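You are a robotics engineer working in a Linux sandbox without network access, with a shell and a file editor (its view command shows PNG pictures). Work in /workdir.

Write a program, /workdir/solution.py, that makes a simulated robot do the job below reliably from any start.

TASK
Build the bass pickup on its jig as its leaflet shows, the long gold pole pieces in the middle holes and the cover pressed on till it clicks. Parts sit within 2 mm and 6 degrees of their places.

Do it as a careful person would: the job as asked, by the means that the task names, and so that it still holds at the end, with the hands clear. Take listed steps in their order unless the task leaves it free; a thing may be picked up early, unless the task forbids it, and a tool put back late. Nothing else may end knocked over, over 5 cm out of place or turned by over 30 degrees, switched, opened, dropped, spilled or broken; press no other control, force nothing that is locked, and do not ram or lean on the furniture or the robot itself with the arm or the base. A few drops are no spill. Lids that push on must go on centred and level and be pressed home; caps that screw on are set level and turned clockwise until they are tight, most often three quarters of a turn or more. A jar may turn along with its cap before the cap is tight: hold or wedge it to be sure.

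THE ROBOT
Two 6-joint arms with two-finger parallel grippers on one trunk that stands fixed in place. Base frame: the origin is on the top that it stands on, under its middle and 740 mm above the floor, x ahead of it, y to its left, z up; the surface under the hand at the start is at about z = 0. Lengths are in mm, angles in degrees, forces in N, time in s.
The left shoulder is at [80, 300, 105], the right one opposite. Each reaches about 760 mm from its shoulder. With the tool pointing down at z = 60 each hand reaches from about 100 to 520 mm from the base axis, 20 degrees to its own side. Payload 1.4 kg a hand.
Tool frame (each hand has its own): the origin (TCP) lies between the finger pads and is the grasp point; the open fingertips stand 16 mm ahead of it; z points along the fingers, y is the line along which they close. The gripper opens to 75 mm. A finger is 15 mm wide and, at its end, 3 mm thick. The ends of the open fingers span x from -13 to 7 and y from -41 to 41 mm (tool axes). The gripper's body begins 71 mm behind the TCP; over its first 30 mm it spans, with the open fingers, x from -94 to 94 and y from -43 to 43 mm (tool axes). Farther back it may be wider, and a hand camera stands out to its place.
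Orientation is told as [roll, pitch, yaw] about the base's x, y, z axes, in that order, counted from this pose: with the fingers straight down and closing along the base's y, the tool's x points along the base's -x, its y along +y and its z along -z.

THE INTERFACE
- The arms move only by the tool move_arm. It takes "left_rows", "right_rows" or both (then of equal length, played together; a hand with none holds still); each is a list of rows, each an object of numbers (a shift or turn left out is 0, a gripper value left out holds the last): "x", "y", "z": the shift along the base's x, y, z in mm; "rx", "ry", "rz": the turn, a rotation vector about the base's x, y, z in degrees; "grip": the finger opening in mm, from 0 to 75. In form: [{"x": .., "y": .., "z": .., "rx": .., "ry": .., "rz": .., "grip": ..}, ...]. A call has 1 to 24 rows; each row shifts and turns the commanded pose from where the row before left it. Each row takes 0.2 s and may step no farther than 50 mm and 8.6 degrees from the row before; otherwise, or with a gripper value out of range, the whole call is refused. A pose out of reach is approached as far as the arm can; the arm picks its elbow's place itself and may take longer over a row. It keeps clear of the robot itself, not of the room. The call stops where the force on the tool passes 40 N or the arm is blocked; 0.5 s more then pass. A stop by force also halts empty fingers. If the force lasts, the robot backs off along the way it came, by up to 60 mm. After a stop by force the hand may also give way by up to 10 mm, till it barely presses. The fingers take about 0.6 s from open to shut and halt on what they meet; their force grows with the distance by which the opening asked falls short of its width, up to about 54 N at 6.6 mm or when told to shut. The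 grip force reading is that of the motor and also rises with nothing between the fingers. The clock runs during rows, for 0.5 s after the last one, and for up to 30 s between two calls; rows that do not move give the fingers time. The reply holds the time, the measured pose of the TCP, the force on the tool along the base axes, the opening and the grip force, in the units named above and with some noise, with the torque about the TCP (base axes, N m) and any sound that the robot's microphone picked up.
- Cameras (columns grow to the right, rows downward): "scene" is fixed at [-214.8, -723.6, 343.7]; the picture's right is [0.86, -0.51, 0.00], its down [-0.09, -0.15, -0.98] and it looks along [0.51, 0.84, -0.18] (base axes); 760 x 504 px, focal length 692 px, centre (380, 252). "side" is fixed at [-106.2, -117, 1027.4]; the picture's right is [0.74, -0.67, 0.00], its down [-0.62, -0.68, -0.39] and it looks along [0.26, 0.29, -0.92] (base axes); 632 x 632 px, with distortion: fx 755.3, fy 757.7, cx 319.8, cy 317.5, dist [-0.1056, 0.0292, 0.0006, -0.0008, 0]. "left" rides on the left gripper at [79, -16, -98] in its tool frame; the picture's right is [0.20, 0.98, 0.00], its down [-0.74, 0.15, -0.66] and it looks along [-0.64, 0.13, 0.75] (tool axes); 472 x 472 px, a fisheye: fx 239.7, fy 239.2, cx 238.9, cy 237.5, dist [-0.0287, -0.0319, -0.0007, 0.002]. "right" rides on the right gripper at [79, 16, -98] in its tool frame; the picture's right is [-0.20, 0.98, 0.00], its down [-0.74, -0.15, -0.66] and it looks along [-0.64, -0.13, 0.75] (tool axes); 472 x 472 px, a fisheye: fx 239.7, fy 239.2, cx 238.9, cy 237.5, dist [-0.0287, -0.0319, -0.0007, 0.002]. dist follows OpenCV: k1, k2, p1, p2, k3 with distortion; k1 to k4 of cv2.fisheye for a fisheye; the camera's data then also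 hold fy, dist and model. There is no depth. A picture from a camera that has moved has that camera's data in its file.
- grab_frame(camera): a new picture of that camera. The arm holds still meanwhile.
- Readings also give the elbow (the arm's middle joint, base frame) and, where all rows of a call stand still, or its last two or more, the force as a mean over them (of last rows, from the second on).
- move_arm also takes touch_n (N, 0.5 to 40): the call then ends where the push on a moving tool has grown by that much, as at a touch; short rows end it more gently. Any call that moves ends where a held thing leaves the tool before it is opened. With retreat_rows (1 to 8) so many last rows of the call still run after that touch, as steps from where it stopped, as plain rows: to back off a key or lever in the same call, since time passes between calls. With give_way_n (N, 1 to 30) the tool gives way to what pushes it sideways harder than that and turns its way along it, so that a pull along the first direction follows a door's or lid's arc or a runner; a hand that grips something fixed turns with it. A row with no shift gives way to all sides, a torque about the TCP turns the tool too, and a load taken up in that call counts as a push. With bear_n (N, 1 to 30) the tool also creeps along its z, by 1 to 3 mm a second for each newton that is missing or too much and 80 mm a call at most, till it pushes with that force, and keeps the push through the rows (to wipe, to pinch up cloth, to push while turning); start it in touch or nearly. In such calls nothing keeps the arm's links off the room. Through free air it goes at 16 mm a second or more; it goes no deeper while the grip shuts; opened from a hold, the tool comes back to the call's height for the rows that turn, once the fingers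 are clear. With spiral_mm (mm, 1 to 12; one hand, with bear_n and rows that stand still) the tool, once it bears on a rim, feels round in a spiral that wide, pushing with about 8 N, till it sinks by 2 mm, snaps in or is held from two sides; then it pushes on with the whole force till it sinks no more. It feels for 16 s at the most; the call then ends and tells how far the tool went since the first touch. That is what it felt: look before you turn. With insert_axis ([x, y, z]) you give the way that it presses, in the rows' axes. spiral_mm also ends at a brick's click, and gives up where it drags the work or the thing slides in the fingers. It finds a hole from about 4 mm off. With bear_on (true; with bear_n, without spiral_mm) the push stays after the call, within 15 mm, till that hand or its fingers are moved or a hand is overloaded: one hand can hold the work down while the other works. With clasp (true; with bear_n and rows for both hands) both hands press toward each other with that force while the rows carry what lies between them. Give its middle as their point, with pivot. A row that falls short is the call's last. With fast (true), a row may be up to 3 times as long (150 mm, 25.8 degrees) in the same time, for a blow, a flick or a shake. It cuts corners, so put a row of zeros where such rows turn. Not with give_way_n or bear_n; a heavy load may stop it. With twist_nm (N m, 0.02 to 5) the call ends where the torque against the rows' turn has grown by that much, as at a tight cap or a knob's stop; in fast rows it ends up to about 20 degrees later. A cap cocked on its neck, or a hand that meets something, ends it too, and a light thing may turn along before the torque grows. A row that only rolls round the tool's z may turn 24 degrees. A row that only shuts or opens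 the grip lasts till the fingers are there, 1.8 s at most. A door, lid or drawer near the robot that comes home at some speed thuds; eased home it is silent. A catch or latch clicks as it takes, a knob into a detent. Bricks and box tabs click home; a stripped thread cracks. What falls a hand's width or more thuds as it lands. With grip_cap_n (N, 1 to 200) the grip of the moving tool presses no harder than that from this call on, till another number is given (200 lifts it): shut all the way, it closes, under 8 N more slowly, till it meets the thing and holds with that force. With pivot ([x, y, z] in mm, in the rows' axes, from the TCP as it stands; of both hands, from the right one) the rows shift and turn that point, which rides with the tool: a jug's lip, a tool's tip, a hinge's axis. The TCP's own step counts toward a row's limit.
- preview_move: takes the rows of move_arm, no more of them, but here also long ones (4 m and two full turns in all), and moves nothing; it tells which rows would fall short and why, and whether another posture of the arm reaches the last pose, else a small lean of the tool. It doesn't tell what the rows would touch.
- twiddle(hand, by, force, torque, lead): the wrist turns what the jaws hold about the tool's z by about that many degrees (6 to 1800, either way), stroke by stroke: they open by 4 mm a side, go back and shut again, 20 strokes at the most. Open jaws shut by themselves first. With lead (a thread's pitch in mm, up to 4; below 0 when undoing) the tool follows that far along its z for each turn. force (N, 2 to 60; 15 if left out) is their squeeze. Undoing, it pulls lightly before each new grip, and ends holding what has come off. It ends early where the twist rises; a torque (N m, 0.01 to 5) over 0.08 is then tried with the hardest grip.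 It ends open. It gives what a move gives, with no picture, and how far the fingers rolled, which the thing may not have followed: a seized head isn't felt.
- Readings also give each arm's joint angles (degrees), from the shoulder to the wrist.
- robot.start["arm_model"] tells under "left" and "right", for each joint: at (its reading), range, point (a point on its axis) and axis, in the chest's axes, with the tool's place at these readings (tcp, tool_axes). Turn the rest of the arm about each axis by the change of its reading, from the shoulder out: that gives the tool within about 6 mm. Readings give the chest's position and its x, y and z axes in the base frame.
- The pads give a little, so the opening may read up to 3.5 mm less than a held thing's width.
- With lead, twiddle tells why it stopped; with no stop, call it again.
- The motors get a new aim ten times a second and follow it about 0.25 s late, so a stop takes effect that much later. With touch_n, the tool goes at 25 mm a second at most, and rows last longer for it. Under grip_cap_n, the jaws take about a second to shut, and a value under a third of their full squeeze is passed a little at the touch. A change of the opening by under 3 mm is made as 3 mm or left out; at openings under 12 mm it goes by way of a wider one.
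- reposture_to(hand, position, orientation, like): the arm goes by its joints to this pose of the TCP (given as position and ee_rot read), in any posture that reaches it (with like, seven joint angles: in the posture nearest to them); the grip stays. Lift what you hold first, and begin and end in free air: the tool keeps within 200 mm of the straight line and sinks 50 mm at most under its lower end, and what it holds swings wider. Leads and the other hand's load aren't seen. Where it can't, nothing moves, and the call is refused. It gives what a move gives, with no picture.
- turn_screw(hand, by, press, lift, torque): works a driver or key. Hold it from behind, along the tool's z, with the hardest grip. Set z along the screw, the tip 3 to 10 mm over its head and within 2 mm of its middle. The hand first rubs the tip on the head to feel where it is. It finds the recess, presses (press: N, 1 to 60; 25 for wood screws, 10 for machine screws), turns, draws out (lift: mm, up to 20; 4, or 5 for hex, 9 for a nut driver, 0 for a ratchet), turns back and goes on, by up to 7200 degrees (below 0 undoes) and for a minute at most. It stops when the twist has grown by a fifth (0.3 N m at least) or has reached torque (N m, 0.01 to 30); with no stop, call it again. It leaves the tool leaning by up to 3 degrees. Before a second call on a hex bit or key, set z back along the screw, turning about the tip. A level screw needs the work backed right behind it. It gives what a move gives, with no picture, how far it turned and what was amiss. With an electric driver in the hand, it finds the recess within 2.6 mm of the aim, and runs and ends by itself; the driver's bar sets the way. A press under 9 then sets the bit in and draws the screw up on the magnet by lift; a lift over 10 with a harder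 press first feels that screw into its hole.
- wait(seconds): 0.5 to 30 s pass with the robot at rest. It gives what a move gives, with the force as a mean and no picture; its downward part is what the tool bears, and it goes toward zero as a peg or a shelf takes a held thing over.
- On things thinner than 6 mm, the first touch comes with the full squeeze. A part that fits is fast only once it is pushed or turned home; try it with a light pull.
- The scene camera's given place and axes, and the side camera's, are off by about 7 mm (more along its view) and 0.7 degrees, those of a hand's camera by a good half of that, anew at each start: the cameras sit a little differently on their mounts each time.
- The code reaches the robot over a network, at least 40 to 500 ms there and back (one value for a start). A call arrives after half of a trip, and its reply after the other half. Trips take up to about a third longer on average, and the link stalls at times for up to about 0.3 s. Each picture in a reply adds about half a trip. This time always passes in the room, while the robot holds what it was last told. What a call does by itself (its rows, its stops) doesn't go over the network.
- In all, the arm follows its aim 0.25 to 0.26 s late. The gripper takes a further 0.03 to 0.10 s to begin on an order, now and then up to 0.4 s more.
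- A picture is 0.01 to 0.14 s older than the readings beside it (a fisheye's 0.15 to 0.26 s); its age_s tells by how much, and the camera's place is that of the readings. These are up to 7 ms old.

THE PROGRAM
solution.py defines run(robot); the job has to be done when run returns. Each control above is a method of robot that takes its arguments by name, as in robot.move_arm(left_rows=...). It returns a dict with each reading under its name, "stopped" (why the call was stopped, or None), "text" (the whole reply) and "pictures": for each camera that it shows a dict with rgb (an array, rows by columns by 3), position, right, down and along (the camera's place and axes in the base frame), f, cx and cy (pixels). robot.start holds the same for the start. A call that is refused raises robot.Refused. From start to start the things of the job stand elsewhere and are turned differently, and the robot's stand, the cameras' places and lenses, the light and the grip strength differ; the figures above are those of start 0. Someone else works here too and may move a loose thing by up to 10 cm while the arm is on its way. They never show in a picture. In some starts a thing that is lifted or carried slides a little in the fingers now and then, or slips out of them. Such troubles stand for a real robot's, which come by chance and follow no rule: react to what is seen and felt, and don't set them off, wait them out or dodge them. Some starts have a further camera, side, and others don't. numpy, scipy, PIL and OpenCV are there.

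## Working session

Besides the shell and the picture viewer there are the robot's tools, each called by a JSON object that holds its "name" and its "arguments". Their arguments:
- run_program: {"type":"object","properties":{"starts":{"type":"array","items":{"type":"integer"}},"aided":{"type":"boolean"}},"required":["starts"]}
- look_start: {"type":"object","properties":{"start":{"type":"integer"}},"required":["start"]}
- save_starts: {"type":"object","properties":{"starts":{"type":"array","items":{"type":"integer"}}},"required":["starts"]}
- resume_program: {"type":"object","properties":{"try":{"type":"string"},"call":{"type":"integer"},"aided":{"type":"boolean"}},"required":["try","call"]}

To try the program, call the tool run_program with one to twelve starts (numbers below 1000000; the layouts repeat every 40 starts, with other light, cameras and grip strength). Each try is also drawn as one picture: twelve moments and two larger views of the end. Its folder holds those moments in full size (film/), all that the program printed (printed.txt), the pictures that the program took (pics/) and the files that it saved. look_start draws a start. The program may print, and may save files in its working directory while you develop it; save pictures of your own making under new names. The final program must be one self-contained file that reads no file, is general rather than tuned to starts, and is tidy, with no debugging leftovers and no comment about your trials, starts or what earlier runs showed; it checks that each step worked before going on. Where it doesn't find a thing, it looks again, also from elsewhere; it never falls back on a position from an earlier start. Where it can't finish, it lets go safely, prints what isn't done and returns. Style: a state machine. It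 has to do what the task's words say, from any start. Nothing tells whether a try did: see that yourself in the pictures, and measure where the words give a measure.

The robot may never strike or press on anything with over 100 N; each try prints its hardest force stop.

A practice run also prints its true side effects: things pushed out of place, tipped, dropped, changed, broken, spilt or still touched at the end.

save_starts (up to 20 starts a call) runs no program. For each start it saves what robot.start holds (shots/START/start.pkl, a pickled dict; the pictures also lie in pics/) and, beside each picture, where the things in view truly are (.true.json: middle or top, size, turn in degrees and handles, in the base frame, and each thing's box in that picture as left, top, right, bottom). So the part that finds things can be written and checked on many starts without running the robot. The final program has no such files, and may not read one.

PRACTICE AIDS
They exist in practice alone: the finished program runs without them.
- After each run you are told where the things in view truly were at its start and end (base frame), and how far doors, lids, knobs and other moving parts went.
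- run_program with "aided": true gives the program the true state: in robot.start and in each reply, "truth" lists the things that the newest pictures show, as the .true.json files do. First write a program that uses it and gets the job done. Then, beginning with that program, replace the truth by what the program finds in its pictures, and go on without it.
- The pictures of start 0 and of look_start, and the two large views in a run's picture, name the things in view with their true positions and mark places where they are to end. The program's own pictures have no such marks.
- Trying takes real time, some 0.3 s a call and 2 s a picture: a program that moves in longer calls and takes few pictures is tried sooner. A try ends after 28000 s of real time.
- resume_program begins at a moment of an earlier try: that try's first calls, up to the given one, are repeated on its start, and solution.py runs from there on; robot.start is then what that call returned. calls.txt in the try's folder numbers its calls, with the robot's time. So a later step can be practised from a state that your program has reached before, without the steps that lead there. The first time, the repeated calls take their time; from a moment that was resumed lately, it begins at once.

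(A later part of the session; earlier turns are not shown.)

```bash
cd /workdir && wc -l src/*.py && cat build.py && cat src/h_job.py
```

```text
   74 src/a_geometry.py
  191 src/b_shapes.py
  249 src/c_vision.py
   47 src/d_kinematics.py
  108 src/e_arm.py
  180 src/f_sight.py
  109 src/g_plan.py
  501 src/h_job.py
 1459 total
import glob,sys,re
src=''.join(open(f).read() for f in sorted(glob.glob('/workdir/src/*.py')))
if 'final' not in sys.argv:
    body=src[src.index('-- states\n'):]; body=body[:re.search(r'\n\S',body).start()]
    names=re.findall(r'\n    def (\w+)\(self\):',body)
    src+=f'\nSTATE_NAMES={names}\n'+open('/workdir/dev/debug.py').read()
    for a in sys.argv[1:]: src+='\n'+open(a).read()
compile(src,'solution.py','exec'); open('/workdir/solution.py','w').write(src); print(len(src.split('\n')),'lines')
# -------------------------------------------------------------------------------- the job

SURVEY = [np.array([-heading, *posture, 90, 0], float) for heading, posture in (
    (-20, (-15, 105, 80)), (-60, (5, 90, 80)), (25, (5, 90, 80)), (-80, (-20, 110, 80)), (65, (-15, 105, 80)),
    (120, (-20, 110, 80)), (-20, (25, 62, 85)), (-150, (-20, 110, 80)))]
TRAVEL_HEIGHT = 80.0
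SETBACKS = 12


class Job:
    """The state machine. Each state is a method that gives the next state."""

    def __init__(self, robot):
        self.robot, self.arm = robot, Arm(robot)
        self.sight = Sight(robot, self.arm)
        self.built = []          # poses of the fitted parts in the jig's frame
        self.metals = ()         # what stands in each slot of the rack
        self.slot = None         # the slot of the pole in work
        self.plans = []          # the plans that this step has tried, the present one last
        self.overview = None     # the picture of the part and what lies around it
        self.rest = None         # the hand's pose at which the held part can be set down
        self.held = None         # the part in the hand's frame, while it is held
        self.drop = None         # the way down from an aligned pose
        self.rises = None        # how far the ends of the part stand too high
        self.pressed = False     # whether the fingertips have pressed the part home
        self.setbacks = 0
        self.trouble = None

    def run(self):
        state = self.make_room
        while state:
            try:
                state = state()
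            except Blocked as stop:
                state = None if state == self.give_up else self.retry(self.recover, f'the arm was stopped ({stop})')

    def retry(self, state, trouble):
        self.setbacks, self.trouble = self.setbacks + 1, trouble
        return state if self.setbacks <= SETBACKS else self.give_up

    # ------------------------------------------------------------------ what the job knows

    @property
    def step(self):
        return STEPS[len(self.built)]

    @property
    def part(self):
        return PARTS[self.step.part]

    @property
    def is_pole(self):
        return self.step.part.endswith('pole')

    @property
    def source(self):
        return 'rack' if self.is_pole else self.step.part

    @property
    def loose(self):
        """The shapes of the things that are still to be fetched, by name."""
        names = {'rack' if step.part.endswith('pole') else step.part for step in STEPS[len(self.built):]}
        return {name: rack_shape(self.metals) if name == 'rack' else KINDS[name].shape for name in KINDS if name in names}

    @property
    def plan(self):
        return self.plans[-1]

    @property
    def in_source(self):
        return shift(*RACK_SLOTS[self.slot], RACK_FLOOR) if self.is_pole else np.eye(4)

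    @property
    def seat(self):
        """This step's seat in the jig's frame."""
        return self.step.seat if self.step.base is None else self.built[self.step.base] @ self.step.seat

    def fitted(self, first=0):
        return total(PARTS[step.part].shape.at(pose) for step, pose in zip(STEPS[first:], self.built[first:]))

    def lose(self, pose):
        """Notes that the part has left the fingers at `pose`."""
        if self.is_pole:
            self.setbacks = SETBACKS
        else:
            self.sight.expect(self.step.part, pose)

    def ends(self, seat, pose):
        """Where the part's two ends stand from their places."""
        points = np.array([(side * self.part.length / 2, 0, 0) for side in (-1, 1)])
        return apply(inv(nearest_half_turn(seat, pose)) @ pose, points) - points

    # ------------------------------------------------------------------------------ seeing

    def sight_jig(self, view, blockers=Shape()):
        """The jig's pose in a picture; also follows the part that takes the next one."""
        found = fit(view, JIG + self.fitted(), self.sight.where('jig'), (4, 4, 3, 1, 1, 1.5), blockers.solids)
        if found.support < 0.55:
            return None
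        before, jig, base = view.hand, self.sight.note('jig', view, found), self.step.base
        if base is not None:
            blockers = blockers.at(view.hand @ inv(before)) + self.fitted(base + 1).at(jig)
            found = fit(view, PARTS[STEPS[base].part].shape, jig @ self.built[base],
                        (0.4, 0.4, 0.02, 0.02, 0.02, 0.4), blockers.solids)
            if found.support > 0.6 and found.seen > 0.35:
                self.built[base] = inv(jig) @ found.pose
        return jig

    def sight_source(self, view, spread):
        """The pose of the part where it lies or stands, or None if it isn't there."""
        found = fit(view, self.loose[self.source], self.sight.as_seen(self.source), spread)
        return self.sight.note(self.source, view, found) @ self.in_source @ self.plan.source_turn if found.support > 0.5 else None

    def holds_part(self):
        return abs(self.arm.opening - self.part.width + 1.3) < 4

    def sight_held(self, view):
        """Follows the part in the fingers; tells whether the picture shows it."""
        if self.is_pole:
            found = fit(view, self.part.shape, view.hand @ self.held, (0.5, 0.1, 0.8, 0.1, 0.7, 0.01))
            if found.support > 0.5:
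                self.held = inv(view.hand) @ found.pose
            return True
        found = fit(view, self.part.shape, view.hand @ self.held, (1, 0.6, 1, 1, 1.5, 0.7))
        slid = fit(view, self.part.shape, view.hand @ centred(self.held), (5, 1, 4, 3, 6, 1.5))
        found = slid if slid.support > found.support + 0.06 else found
        if found.support > 0.38:
            self.held = inv(view.hand) @ found.pose
        return found.support > 0.38

    def sight_seat(self):
        """Looks at the held part and its seat; gives the seat's pose, or None."""
        view = self.sight.look()
        if not self.holds_part() or not self.sight_held(view):
            return None
        jig = self.sight_jig(view, self.part.shape.at(view.hand @ self.held))
        return None if jig is None else jig @ self.seat @ self.plan.seat_turn

    def is_engaged(self):
        """Whether a picture shows the held part so far down that its seat guides it."""
        seat = self.sight_seat()
        if seat is None:
            return False
        error = self.ends(seat, self.sight.hand @ self.held)
        return error[:, 2].max() < self.step.engaged and np.abs(error[:, :2]).max() < 3

    def is_home(self):
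        """Whether the part is down: the cover has to have clicked; a pole's top may be lost in glare."""
        if self.step.part == 'cover':
            return self.arm.clicks > 0 and self.rises.max() < 3
        return self.rises.max() < 1.6 or (self.is_pole and self.pressed)

    def sight_placed(self, view, jig):
        """The pose of the part that was let go over its seat, or None if it isn't there."""
        seat = jig @ self.seat
        if self.is_pole:
            rise = pole_rise(view, apply(seat, (0, 0, self.part.top)))
            return None if rise is None else seat @ shift(z=rise if rise > 2.5 else 0)
        blockers = self.fitted(1).at(jig).solids if self.step.part == 'black coil' else ()
        found = max((fit(view, self.part.shape, seat @ shift(z=z), (0.7, 0.7, 2, 1.5, 1.5, 1), blockers) for z in (0, 5)),
                    key=lambda sighting: sighting.support - 0.02 * abs((inv(seat) @ sighting.pose)[2, 3]))
        return found.pose if found.support > 0.45 and np.abs(self.ends(seat, found.pose)[:, :2]).max() < 2 else None

    # ------------------------------------------------------------------------------- moves

    def joints_for(self, hand):
        return within_reach(hand, self.sight.joints_for)

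    def change_for(self, way):
        """The change of the joints that shifts the hand."""
        return self.joints_for(shift(*way) @ self.sight.hand) - self.arm.joints

    def rise(self, height, step=15):
        """Lifts the fingertips straight up to a height, if they are lower."""
        missing = height - apply(self.sight.hand, TIP_MIDDLE)[2]
        if missing > 7:
            self.arm.ascend(self.change_for((0, 0, missing)), step)

    def travel(self, joints, grip=None):
        self.rise(TRAVEL_HEIGHT)
        hand = self.sight.hand_at(joints)
        missing = TRAVEL_HEIGHT - apply(hand, TIP_MIDDLE)[2]
        above = self.joints_for(shift(z=missing) @ hand) if missing > 0 else joints
        self.arm.arrive(joints, self.arm.route(above, self.load_is_clear) + [(above, 40)], grip)

    def load_is_clear(self, joints):
        """Whether the held part keeps off the arm's own shoulder."""
        return self.held is None or depth_in(apply(self.sight.hand_at(joints) @ self.held, self.part.shape.edges[:, :3]),
                                             [PEDESTAL]).max() < -22

    def put_down(self):
        """Lowers the held part at its resting place till that bears it, and lets go."""
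        self.travel(self.joints_for(shift(z=14) @ self.rest))
        unloaded = self.arm.support
        for _ in range(5):
            self.arm.descend(self.change_for((0, 0, -4)))
            if self.arm.support > unloaded + 3.5:
                break
        self.arm.grip(self.part.width + 13)
        pose, self.held = self.sight.hand @ self.held, None
        return pose

    def push(self):
        """Bears down from a touch, till it clicks or the force is reached, and lets up again."""
        force, start, clicks = (32 if self.step.part == 'cover' else 12), self.arm.command, self.arm.clicks
        for _ in range(12):
            if self.arm.support > force or self.arm.clicks > clicks:
                break
            self.arm.descend(self.change_for((0, 0, -np.clip((force - self.arm.support) / 2, 2, 5))))
        self.arm.follow([(start, 6)])

    def look_at(self, pose, spin=0, height=90):
        self.travel(self.joints_for(viewpoint(pose[:3, 3], spin, height)), 75)
        return self.sight.look()

    def survey(self, name):
        """Looks around till a thing has been seen."""
        for posture in SURVEY:
            if name in self.sight.seen:
                break
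            self.travel(posture + np.array([15, 0, 0, 0, 0, 45]) * (0, 1, -1)[self.setbacks % 3], 75)
            self.sight.scan(self.sight.look(), self.loose if self.built else {'jig': JIG, **self.loose})
        return name in self.sight.seen

    # ---------------------------------------------------------------------------- planning

    def obstacles(self):
        """The solids around the part's source and around its seat, and those that are roughly known."""
        jig = self.sight.where('jig')
        built = (JIG + self.fitted()).at(jig).solids
        others = total(shape.at(self.sight.where(name)) for name, shape in self.loose.items()
                       if name != self.source and name in self.sight.seen)
        outline = apply(self.sight.where(self.source), np.c_[rounded(*KINDS[self.source].size, 0), np.zeros(16)])
        return (built + others.solids, built if self.is_pole else JIG.at(jig).solids,
                [MAST, PEDESTAL, leaflet_behind(outline[:, 0].max())])

    def drawback(self, pose, offset):
        """What speaks against a place along the part: its lever, and things where the fingers come down."""
        landings = apply(pose, [(offset + x, y * (self.part.width / 2 + 7), 0) for x in (-7, 0, 7) for y in (-1, 1)])
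        return abs(offset) / 8 + (0 if self.is_pole else 8 * (1 - self.overview.matches('table', landings).mean()))

    def options(self, source):
        """All plans for the part that lies at `source`, judged at both ends of the carry."""
        part, (near, built, far) = self.part, self.obstacles()
        seat = self.sight.where('jig') @ self.seat @ shift(z=self.step.release)
        turns = [turn('z', yaw) for yaw in range(0, 360, 15 if self.is_pole else 180)]

        def cost(hand, opening, solids):
            return (max(strain(self.sight.joints_for(shift(z=rise) @ hand)) for rise in (0, 25))
                    + crowding(hand_skin(hand, opening), solids, far))

        for offset, lean, roll in itertools.product(part.offsets, range(-20, 41, 5), part.rolls):
            grasp = hold(offset, part.tips, 0, lean, roll)
            awkward = 'coil' in self.step.part and (roll != 0 or abs(offset) > 15)
            seat_turns = turns[::6] if self.is_pole else turns
            placings = [cost(seat @ seat_turn @ grasp, part.width, built) for seat_turn in seat_turns]
            for source_turn in turns:
                pose = source @ source_turn
                taking = over_low_edge(pose, part.width) @ grasp if self.step.part == 'baseplate' else grasp
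                failures = sum(norm(untwist(inv(plan.source_turn @ plan.grasp) @ source_turn @ taking)) < 9
                               for plan in self.plans)
                yield Plan(cost(pose @ taking, part.width + 13, near) + min(placings) + self.drawback(pose, offset)
                           + abs(lean) / 10 + abs(roll) / 3 + 3 * awkward + 2 * failures,
                           awkward, source_turn, taking, seat_turns[np.argmin(placings)])

    def choose_plan(self, source):
        """Takes the best plan that the robot finds clear of its own body; tells whether there is one."""
        leeway = 4 * unit((ARM_BASE - source[:3, 3]) * (1, 1, 0))
        for plan in sorted((plan for plan in self.options(source) if plan.cost < 80), key=lambda plan: plan.cost):
            hand = source @ plan.source_turn @ plan.grasp
            postures = [self.sight.joints_for(shift(*way) @ hand) for way in (leeway + (0, 0, 35), leeway, -leeway)]
            if self.arm.can_reach(postures[0], *(joints + self.arm.friction(joints) for joints in postures[1:])):
                self.plans.append(plan)
                return True
        return False

    def better_place(self):
        """The hand's pose that sets the held part down where it is easier to take, or None."""
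        def effort(hand):
            joints = self.sight.joints_for(hand)
            return (strain(joints) + crowding(hand_skin(hand, self.part.width + 13), near, far)
                    + np.abs(joints - self.arm.joints) @ (0.1, 0, 0, 0, 0, 0.02))

        near, _, far = self.obstacles()
        hands = [spot @ turn('z', yaw) @ inv(self.held) for spot in bare_spots(self.overview) for yaw in (0, 180)]
        return next((hand for hand in sorted(hands, key=effort)
                     if effort(hand) < 20 and self.arm.can_reach(self.sight.joints_for(hand))), None)

    # ------------------------------------------------------------------------------ states

    def make_room(self):
        """Draws the idle right hand up and aside."""
        self.robot.move_arm(right_rows=[{'x': -15, 'y': -25, 'z': 15}] * 3)
        return self.calibrate

    def calibrate(self):
        """Learns how the camera sits on the hand."""
        self.arm.grip(75)
        for posture in SURVEY:
            if self.sight.calibrate_mount():
                return self.study_jig
            self.travel(posture)
        return self.retry(self.calibrate, 'the fingers were not made out in the picture')

    def study_jig(self):
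        """Finds the jig and views it from three sides, which brings out the joints' offsets."""
        self.sight.scan(self.sight.look(), {'jig': JIG, **self.loose})
        if not self.survey('jig'):
            return self.retry(self.study_jig, 'the jig was not found')
        for spin in (-60, 0, 60):
            self.sight.scan(self.look_at(self.sight.where('jig'), spin), {'jig': JIG, **self.loose})
        return self.search

    def search(self):
        return self.inspect if self.survey(self.source) else self.retry(self.search, f'the {self.source} was not found')

    def inspect(self):
        """Looks at the part from close above, where it was last seen."""
        for spin in (0, 70, -70):
            view = self.look_at(self.sight.where(self.source), spin)
            found = self.sight.detect(view, self.source, self.loose[self.source])
            if found:
                pose, self.overview = self.sight.note(self.source, view, found), view
                if self.is_pole:
                    self.metals = self.metals or read_rack(view, pose)
                if self.metals or not self.is_pole:
                    self.sight.scan(view, {name: shape for name, shape in self.loose.items() if name != self.source})
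                    return self.approach
            elif spin:
                self.sight.forget(self.source)
                return self.retry(self.search, f'the {self.source} was not where it had been seen')
        return self.retry(self.inspect, 'the gold poles were not told from the silver ones')

    def approach(self):
        """Steers the open fingers to just above their grasp."""
        if self.is_pole:
            self.slot = self.metals.index(self.step.part.split()[0])
        rise = self.part.top - self.part.tips + 7
        pose = self.sight.where(self.source) @ self.in_source
        self.arm.grip(self.part.width + 13)
        if not self.choose_plan(pose):
            return self.retry(self.inspect, f'no grasp on the {self.step.part} was in reach')
        hover = shift(z=rise) @ self.plan.grasp
        self.travel(self.joints_for(shift(z=12) @ pose @ self.plan.source_turn @ hover))
        for attempt in range(6):
            pose = self.sight_source(self.sight.look(), (4, 4, 3, 1.5, 1.5, 2))
            if pose is None:
                break
            goal = pose @ hover
            error = untwist(inv(self.sight.hand) @ goal)
            if (np.abs(error) < np.array([1.5, 1.2, 2.5, 1.5, 2, 1.5]) * (1 + attempt / 8)).all():
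                self.drop = -pose[:3, 2] * (apply(inv(pose), self.sight.hand[:3, 3])[2] - self.plan.grasp[2, 3])
                return self.take
            self.arm.arrive(self.sight.joints_for(goal))
        return self.retry(self.inspect, f'the fingers did not get over the {self.step.part}')

    def take(self):
        """Lowers the fingers, shuts them on the part and lifts it."""
        depth = self.sight.hand[2, 3] + self.drop[2]
        self.arm.descend(self.change_for(self.drop))
        if self.sight.hand[2, 3] > depth + 2.5 and self.arm.support < 6:
            self.arm.descend(self.change_for(self.drop * (depth - self.sight.hand[2, 3]) / self.drop[2]))
        self.arm.grip(0)
        if not self.holds_part():
            return self.retry(self.recover, f'the fingers missed the {self.step.part}')
        pose = self.sight_source(self.sight.look(), (1.5, 2, 1.5, 0.5, 0.5, 1))
        self.held = inv(self.plan.grasp) if pose is None else inv(self.sight.hand) @ pose
        self.rest = self.sight.hand
        if self.is_pole:
            self.metals[self.slot] = None
            self.held = centred(self.held)
        self.arm.ascend(self.change_for((0, 0, 15)), 4)
        return self.relocate if self.plan.awkward and len(self.plans) < 3 else self.align

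    def relocate(self):
        """Moves a part that could only be taken askew or by its end to where it can be taken squarely."""
        self.rise(TRAVEL_HEIGHT)
        place = self.better_place()
        if place is None:
            return self.align
        self.rest = place
        return self.set_down

    def set_down(self):
        """Puts the held part on the table, to take it anew."""
        self.sight.expect(self.step.part, self.put_down())
        return self.inspect

    def align(self):
        """Steers the held part to just above its seat."""
        hover = shift(z=self.step.meets + 3)
        self.rise(TRAVEL_HEIGHT)
        if not self.holds_part() or not (self.is_pole or self.sight_held(self.sight.look())):
            return self.retry(self.recover, f'the {self.step.part} was not seen in the fingers')
        seat = self.sight.where('jig') @ self.seat @ self.plan.seat_turn
        self.travel(self.joints_for(shift(z=8) @ seat @ hover @ inv(self.held)))
        for attempt in range(9):
            seat = self.sight_seat()
            if seat is None:
                break
            pose = self.sight.hand @ self.held
            ends = self.ends(seat @ hover, pose)
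            error = np.r_[ends.ravel(), tilt_of(inv(seat) @ pose)]
            if (norm(ends[:, :2], axis=1).max() < 0.5 + 0.1 * attempt and np.abs(ends[:, 2]).max() < 2
                    and error[-1] < 1.2 + 0.15 * attempt):
                self.drop = -seat[:3, 2] * (hover[2, 3] + ends[:, 2].mean() - (self.step.release or -2))
                return self.insert
            self.arm.arrive(self.sight.joints_for(seat @ hover @ inv(self.held)))
        return self.retry(self.recover, f'the {self.step.part} did not get over its seat')

    def insert(self):
        """Lowers the part onto its seat."""
        self.arm.descend(self.change_for(self.drop), 2.5)
        if self.is_engaged():
            return self.release
        return self.retry(self.seek if self.setbacks else self.recover, f'the {self.step.part} did not go in')

    def seek(self):
        """Lets a part that keeps landing on a rim or on the pins feel its way down."""
        if self.holds_part():
            self.arm.seek(-self.held[:3, 2])
        return self.release if self.is_engaged() else self.recover

    def release(self):
        if self.step.part == 'cover':
            self.push()
        self.arm.grip(self.part.width + 9)
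        self.held = None
        return self.check

    def check(self):
        """Makes sure that the part is down on its seat."""
        self.rise(TRAVEL_HEIGHT - 5, 10)
        self.arm.grip(75)
        view = self.sight.look()
        jig = self.sight_jig(view, self.part.shape.at(self.sight.where('jig') @ self.seat))
        if jig is None:
            self.look_at(self.sight.where('jig'), 40 * (self.setbacks % 3 - 1))
            return self.retry(self.check, 'the jig was not made out')
        seat = jig @ self.seat
        pose = self.sight_placed(view, jig)
        if pose is None:
            self.lose(seat)
            return self.retry(self.search, f'the {self.step.part} was not seen on its seat')
        self.rises = self.ends(seat, pose)[:, 2]
        if not self.is_home():
            return self.retry(self.press, f'the {self.step.part} did not go down')
        self.built.append(self.seat @ twist(untwist(inv(seat) @ pose) * (1, 1, 0, 0, 0, 1)))
        self.setbacks, self.plans, self.pressed = 0, [], False
        if len(self.built) == len(STEPS):
            return self.finish
        return self.approach if self.is_pole and self.metals else self.search

    def press(self):
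        """Presses the part home with the shut fingertips."""
        along = 0.3 * self.part.length * np.clip(np.diff(self.rises)[0] / 2, -1, 1)
        height = self.part.top + self.rises.max() + 8
        goals = [self.seat @ hold(along, height, yaw, 0) for yaw in range(0, 360, 180 if self.part.length else 90)]
        goal = max(goals, key=lambda goal: joint_room(self.sight.joints_for(self.sight.where('jig') @ goal)))
        self.travel(self.joints_for(shift(z=10) @ self.sight.where('jig') @ goal), 0)
        for _ in range(4):
            jig = self.sight_jig(self.sight.look(), self.part.shape.at(self.sight.where('jig') @ self.seat))
            if jig is None:
                break
            if norm((jig @ goal - self.sight.hand)[:3, 3]) < 2:
                self.arm.descend(self.change_for((0, 0, -9 - self.rises.max())))
                self.push()
                self.pressed = True
                break
            self.arm.arrive(self.sight.joints_for(jig @ goal))
        return self.check

    def recover(self):
        """Goes on after a setback: with the part if the fingers still hold it, else from a look for it."""
        if self.held is not None and self.holds_part():
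            self.rise(TRAVEL_HEIGHT, 8)
            return self.align if self.is_pole or self.setbacks % 3 else self.set_down
        fallen, self.held = (None if self.held is None else self.sight.hand @ self.held), None
        self.arm.grip(self.part.width + 13)
        self.rise(TRAVEL_HEIGHT, 8)
        if fallen is None:
            return self.search if 'jig' in self.sight.seen else self.study_jig
        if norm((fallen - self.sight.where('jig') @ self.seat)[:2, 3]) < 10:
            return self.check
        self.lose(fallen)
        return self.search

    def finish(self):
        self.rise(150)

    def give_up(self):
        """Says what isn't done, puts a held part back where it lay and lifts the hand clear."""
        print(f'Stopped because {self.trouble}.')
        print('Not done:', ', '.join(step.part for step in STEPS[len(self.built):]))
        if self.held is not None and self.holds_part():
            self.put_down()
        self.rise(150)


def run(robot):
    Job(robot).run()
```

```bash
cd /workdir && cat src/e_arm.py src/g_plan.py
```

```text
# ------------------------------------------------------------------------------------ arm


class Blocked(Exception):
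    """A move ended early."""


def rows_through(poses):
    changes = [np.r_[(b - a)[:3, 3], untwist(b @ inv(a))[3:]] for a, b in zip(poses, poses[1:])]
    return [dict(zip(('x', 'y', 'z', 'rx', 'ry', 'rz'), change.tolist())) for change in changes]


class Arm:
    """The left arm, driven by its joints.

    Each joint trails its command by its friction. Fine moves therefore always arrive at a steady
    pace from the side on which a descent runs. Each such arrival also tells where the command stands.
    """

    WAY = np.array([1, 1, 1, -1, 1, 1.0])
    LIFTING = np.array([0, 1, 1, 1, 0, 0], bool)

    def __init__(self, robot):
        self.robot, self.clicks = robot, 0
        self.read(robot.start)
        self.command, self.arrivals = self.joints, 0

    def read(self, reply):
        turned = Rotation.from_euler('xyz', reply['left_ee_rot'], degrees=True).as_matrix()
        self.joints = inverse(frame(reply['left_position'], turned) @ TOOL_DOWN)
        self.opening, self.support = max(0.0, reply['left_grip_width']), reply['left_force'][2]

    def friction(self, joints):
        return self.WAY * (0.4, 0.1 + 0.004 * polar(joints)[1], 1.0, 1.2, 1.17, 0.8)

    def can_reach(self, *postures):
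        """Whether the robot lets the arm go straight through these joint angles."""
        poses = [forward(joints) for joints in (self.command, *postures)]
        return 'fall short' not in self.robot.preview_move(left_rows=rows_through(poses))['text']

    def send(self, rows):
        """Runs rows; tells whether all of them were in reach."""
        reply = self.robot.move_arm(left_rows=rows)
        self.read(reply)
        self.clicks += bool(re.search(r'heard:.*(snap|click)', reply['text']))
        if reply['stopped']:
            self.command, self.arrivals = self.joints, 0
            raise Blocked(reply['stopped'])
        return 'out of reach' not in reply['text']

    def follow(self, legs, rest=1, grip=None):
        """Runs the command through legs, each a set of joint angles and the longest step toward it."""
        rows, start = [], self.command
        for goal, step in legs:
            goal = np.clip(goal, LOWEST + 0.3, HIGHEST - 0.3)
            marks = [forward(start + t * (goal - start)) for t in np.linspace(0, 1, 6)]
            sizes = np.array([norm(untwist(inv(a) @ b).reshape(2, 3), axis=1) for a, b in zip(marks, marks[1:])])
            count = max(1, int(np.ceil(5 * (sizes / (step, 7.5)).max())))
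            rows += rows_through([forward(start + t * (goal - start)) for t in np.linspace(0, 1, count + 1)])
            start = goal
        rows += [{'x': 0} for _ in range(rest)]
        if grip is not None:
            rows[0]['grip'] = float(grip)
        reached = [self.send(rows[first:first + 24]) for first in range(0, len(rows), 24)]
        self.command = start if all(reached) else self.joints

    def grip(self, opening):
        self.send([{'grip': float(opening)}, {'x': 0}])

    def arrive(self, joints, via=(), grip=None):
        """Comes to rest at these joint angles, from a little above, ready to descend."""
        goal = joints + self.friction(joints)
        back = goal - 2 * self.friction(joints) - 0.9 * self.WAY
        self.follow([*via, (back, 16), (back, 16), (goal, 4)], rest=2, grip=grip)
        self.arrivals = 1 if via else self.arrivals + 1
        self.command = goal + (self.joints - joints) / np.clip(self.arrivals - 1, 1, 2.5)

    def descend(self, change, step=3.0):
        """Goes on from an arrival by a change of the joints, without turning any of them back."""
        self.follow([(self.command + change, step)], rest=2)

    def ascend(self, change, step):
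        """Rises by a change of the joints, first taking up the slack of those that lift."""
        start = np.where(self.LIFTING, self.joints - self.friction(self.joints), self.command)
        self.follow([(start, 15), (start + change, step)])

    def seek(self, way):
        """Bears along a way in the tool's axes and feels around till the held thing sinks into a hole."""
        axis = forward(self.joints)[:3, :3] @ way
        self.read(self.robot.move_arm(left_rows=[{'x': 0}] * 3, bear_n=6, spiral_mm=8, insert_axis=axis.tolist()))
        self.command, self.arrivals = self.joints, 0

    def route(self, goal, is_clear):
        """Legs to other joint angles: nearly straight, but as far around the arm's base as `is_clear` asks."""
        first, last, legs = polar(self.joints), polar(goal), []
        sweep = np.radians(np.clip(abs(last[0] - first[0]), 1, 170))
        for t in np.linspace(0, 1, 3 + int(sweep * 5 + abs(last[5] - first[5]) / 40))[1:-1]:
            base, reach, height, pitch, roll, spin = first + t * (last - first)
            chord = np.sin(sweep) / (np.sin((1 - t) * sweep) / first[1] + np.sin(t * sweep) / last[1])
            for extra in range(0, 60, 5):
                shoulder, elbow = bend(max(chord, min(reach, 165)) + extra, height)
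                joints = np.array([base, shoulder, elbow, min(pitch - shoulder - elbow, 86), roll, spin])
                if is_clear(joints):
                    break
            legs.append((joints, 40))
        return legs


# ------------------------------------------------------------------------------- planning

# A part's length between its pins and its width; the heights of the fingertips and of its top
# over its foot; where along it, and how far rolled about it, the fingers may take it.
Part = namedtuple('Part', 'shape length width tips top offsets rolls')
COIL_GRASPS = range(-30, 31, 10), range(-24, 25, 8)
PARTS = {
    'baseplate': Part(KINDS['baseplate'].shape, 112, 54, -4.5, PLATE_THICKNESS, range(-24, 25, 8), [0]),
    'cream coil': Part(KINDS['cream coil'].shape, 79, 23, 8.5, COIL_HEIGHT, *COIL_GRASPS),
    'black coil': Part(KINDS['black coil'].shape, 79, 23, 9.5, COIL_HEIGHT, *COIL_GRASPS),
    'silver pole': Part(pole_shape('silver'), 0, 9.5, 12.5, POLE_LENGTH['silver'], [0], [0]),
    'gold pole': Part(pole_shape('gold'), 0, 9.5, 14.5, POLE_LENGTH['gold'], [0], [0]),
    'cover': Part(COVER, 90, 52, 9, COVER_HEIGHT, range(-20, 21, 10), [0]),
}

# A way to carry a part: its turn where it lies, the hand in its frame, its turn on its seat.
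Plan = namedtuple('Plan', 'cost awkward source_turn grasp seat_turn')

# A part's seat on an earlier step's part (or the jig); the heights above the seat at which it
# first meets something, under which it is surely guided, and to which the hand brings it.
Step = namedtuple('Step', 'part base seat meets engaged release')
STEPS = ([Step('baseplate', None, shift(z=JIG_HEIGHT), 6.5, 2.5, 0),
          Step('cream coil', 0, shift(0, ROW, PLATE_THICKNESS), 12, 7, 0),
          Step('black coil', 0, shift(0, -ROW, PLATE_THICKNESS), 12, 9, 6)]
         + [Step('silver pole', coil, shift(x), 16, 11, 5) for coil in (1, 2) for x in (HOLES[0], HOLES[3])]
         + [Step('gold pole', coil, shift(x), 16, 11, 5) for coil in (1, 2) for x in (HOLES[1], HOLES[2])]
         + [Step('cover', 0, shift(z=PLATE_THICKNESS), 17, 3.5, 0)])

MAST = hull([(x + back, y, z) for back, z, radius in ((0, 0, 48), (0, 60, 40), (-200, 500, 30))
             for x, y in rounded(2 * radius, 2 * radius, radius)])
PEDESTAL = hull([(x, y, z) for z, radius in ((0, 42), (70, 56), (150, 56))
                 for x, y in rounded(2 * radius, 2 * radius, radius) + ARM_BASE[:2]])
TIP_MIDDLE = np.array([2, 0, FINGER_TIP])
FINGER_SKIN = np.array([(x, y, z) for z, back, thick in ((16, -4, 3), (5, -15, 5), (-10, -30, 8), (-30, -50, 17),
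                                                         (-50, -70, 26), (-71, -94, 26))
                        for x, y in ((7.5, 0), (7.5, thick), (back / 2, thick * 0.7), (back, 0), (back, 4))])
BODY_SKIN = np.array(grid((-94, -40, 15), (-50, 50)) + grid((60, 100), (-40, 10)))
BODY_SKIN = np.array([(x, y, z) for x, y in BODY_SKIN for z in (-75, -120)], float)


def hold(x, z, yaw, lean, roll=0):
    """The hand in a part's frame: fingertips at (x, 0, z), leaning `lean` away from the camera's side."""
    return (shift(x, 0, z + 5.75 * abs(np.sin(np.radians(lean)))) @ turn('z', yaw) @ turn('x', roll) @ TOOL_DOWN
            @ turn('y', -lean) @ shift(*-TIP_MIDDLE))


def over_low_edge(pose, width):
    """The change of a grasp on a leaning plate, whose lower finger will be stopped by the table.

    That finger stays close to its edge, and the other one reaches deeper.
    """
    roll = np.degrees(np.arcsin(pose[2, 1]))
    edge = shift(y=-np.sign(roll) * width / 2)
    return edge @ turn('x', -roll / 5) @ inv(edge) @ shift(y=roll / 7)


def centred(held):
    """A part's pose in the hand, squared up between the flat pads, with its y along theirs."""
    axis = unit(held[:3, 2] * (1, 0, 1))
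    return frame(held[:3, 3] * (1, 0, 1), np.array([np.cross((0, 1, 0), axis), (0, 1, 0), axis]).T)


def leaflet_behind(x):
    """The room that the leaflet, which leans back, could take behind something that reaches to x."""
    return hull([(max(x + 15, 380) + back + 0.57 * z, y, z) for back in (0, 300) for y in (-100, 800) for z in (0, 270)])


def hand_skin(hand, opening):
    return apply(hand, np.vstack(both_fingers(FINGER_SKIN, opening) + [BODY_SKIN]))


def crowding(skin, near, far):
    """How bad it is that the hand comes close to the table, to `near` solids or to roughly known `far` ones."""
    gap = min(-depth_in(skin, near).max(), -depth_in(skin, far).max() - 8, skin[-len(BODY_SKIN):, 2].min() - 8)
    return 3 * max(0, 3 - gap) + 0.1 * max(0, 12 - gap)


def strain(joints):
    """How bad it is that the joints come close to their limits."""
    room = joint_room(joints)
    return 30 * max(0, 3 - room) + 0.1 * max(0, 12 - room) + abs(joints[5]) / 100


def within_reach(hand, joints_for):
    """Joint angles for a pose, with the tool leaning outward as much as the reach demands."""
    heading = np.degrees(np.arctan2(*(hand[:2, 3] - ARM_BASE[:2])[::-1]))
    pivot = shift(*hand[:3, 3]) @ turn('z', heading)
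    options = [joints_for(pivot @ turn('y', -lean) @ inv(pivot) @ hand) for lean in range(0, 60, 3)]
    return next((q for q in options if joint_room(q) > 3), max(options, key=joint_room))


def viewpoint(target, spin, height):
    """A hand pose over a point, or beside it where the robot's body is in the way, for a look at it."""
    x, y = target[:2] - ARM_BASE[:2]
    heading = np.clip((np.degrees(np.arctan2(y, x)) + 190) % 360 - 190, -160, 135)
    poses = [shift(*ARM_BASE[:2]) @ turn('z', heading) @ hold(reach, height, spin, 5)
             for reach in np.linspace(max(np.hypot(x, y), 175), 150, 20)]
    return next((pose for pose in poses if depth_in(hand_skin(pose, 75), [MAST]).max() < -35), poses[-1])


def bare_spots(view):
    """Places in easy reach at which a picture shows room for a coil on the table."""
    room = np.c_[grid(range(-60, 61, 15), range(-36, 37, 12)), np.zeros(63)]
    spots = [shift(*ARM_BASE[:2]) @ turn('z', heading) @ shift(reach) @ turn('z', yaw)
             for heading in range(-150, 131, 10) for reach in (170, 195, 220) for yaw in (-45, 0, 45)]
    return [spot for spot in spots if norm(spot[:2, 3]) > 170 and view.shows(apply(spot, room)).all()
            and view.matches('table', apply(spot, room)).min() > 0.5]
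```

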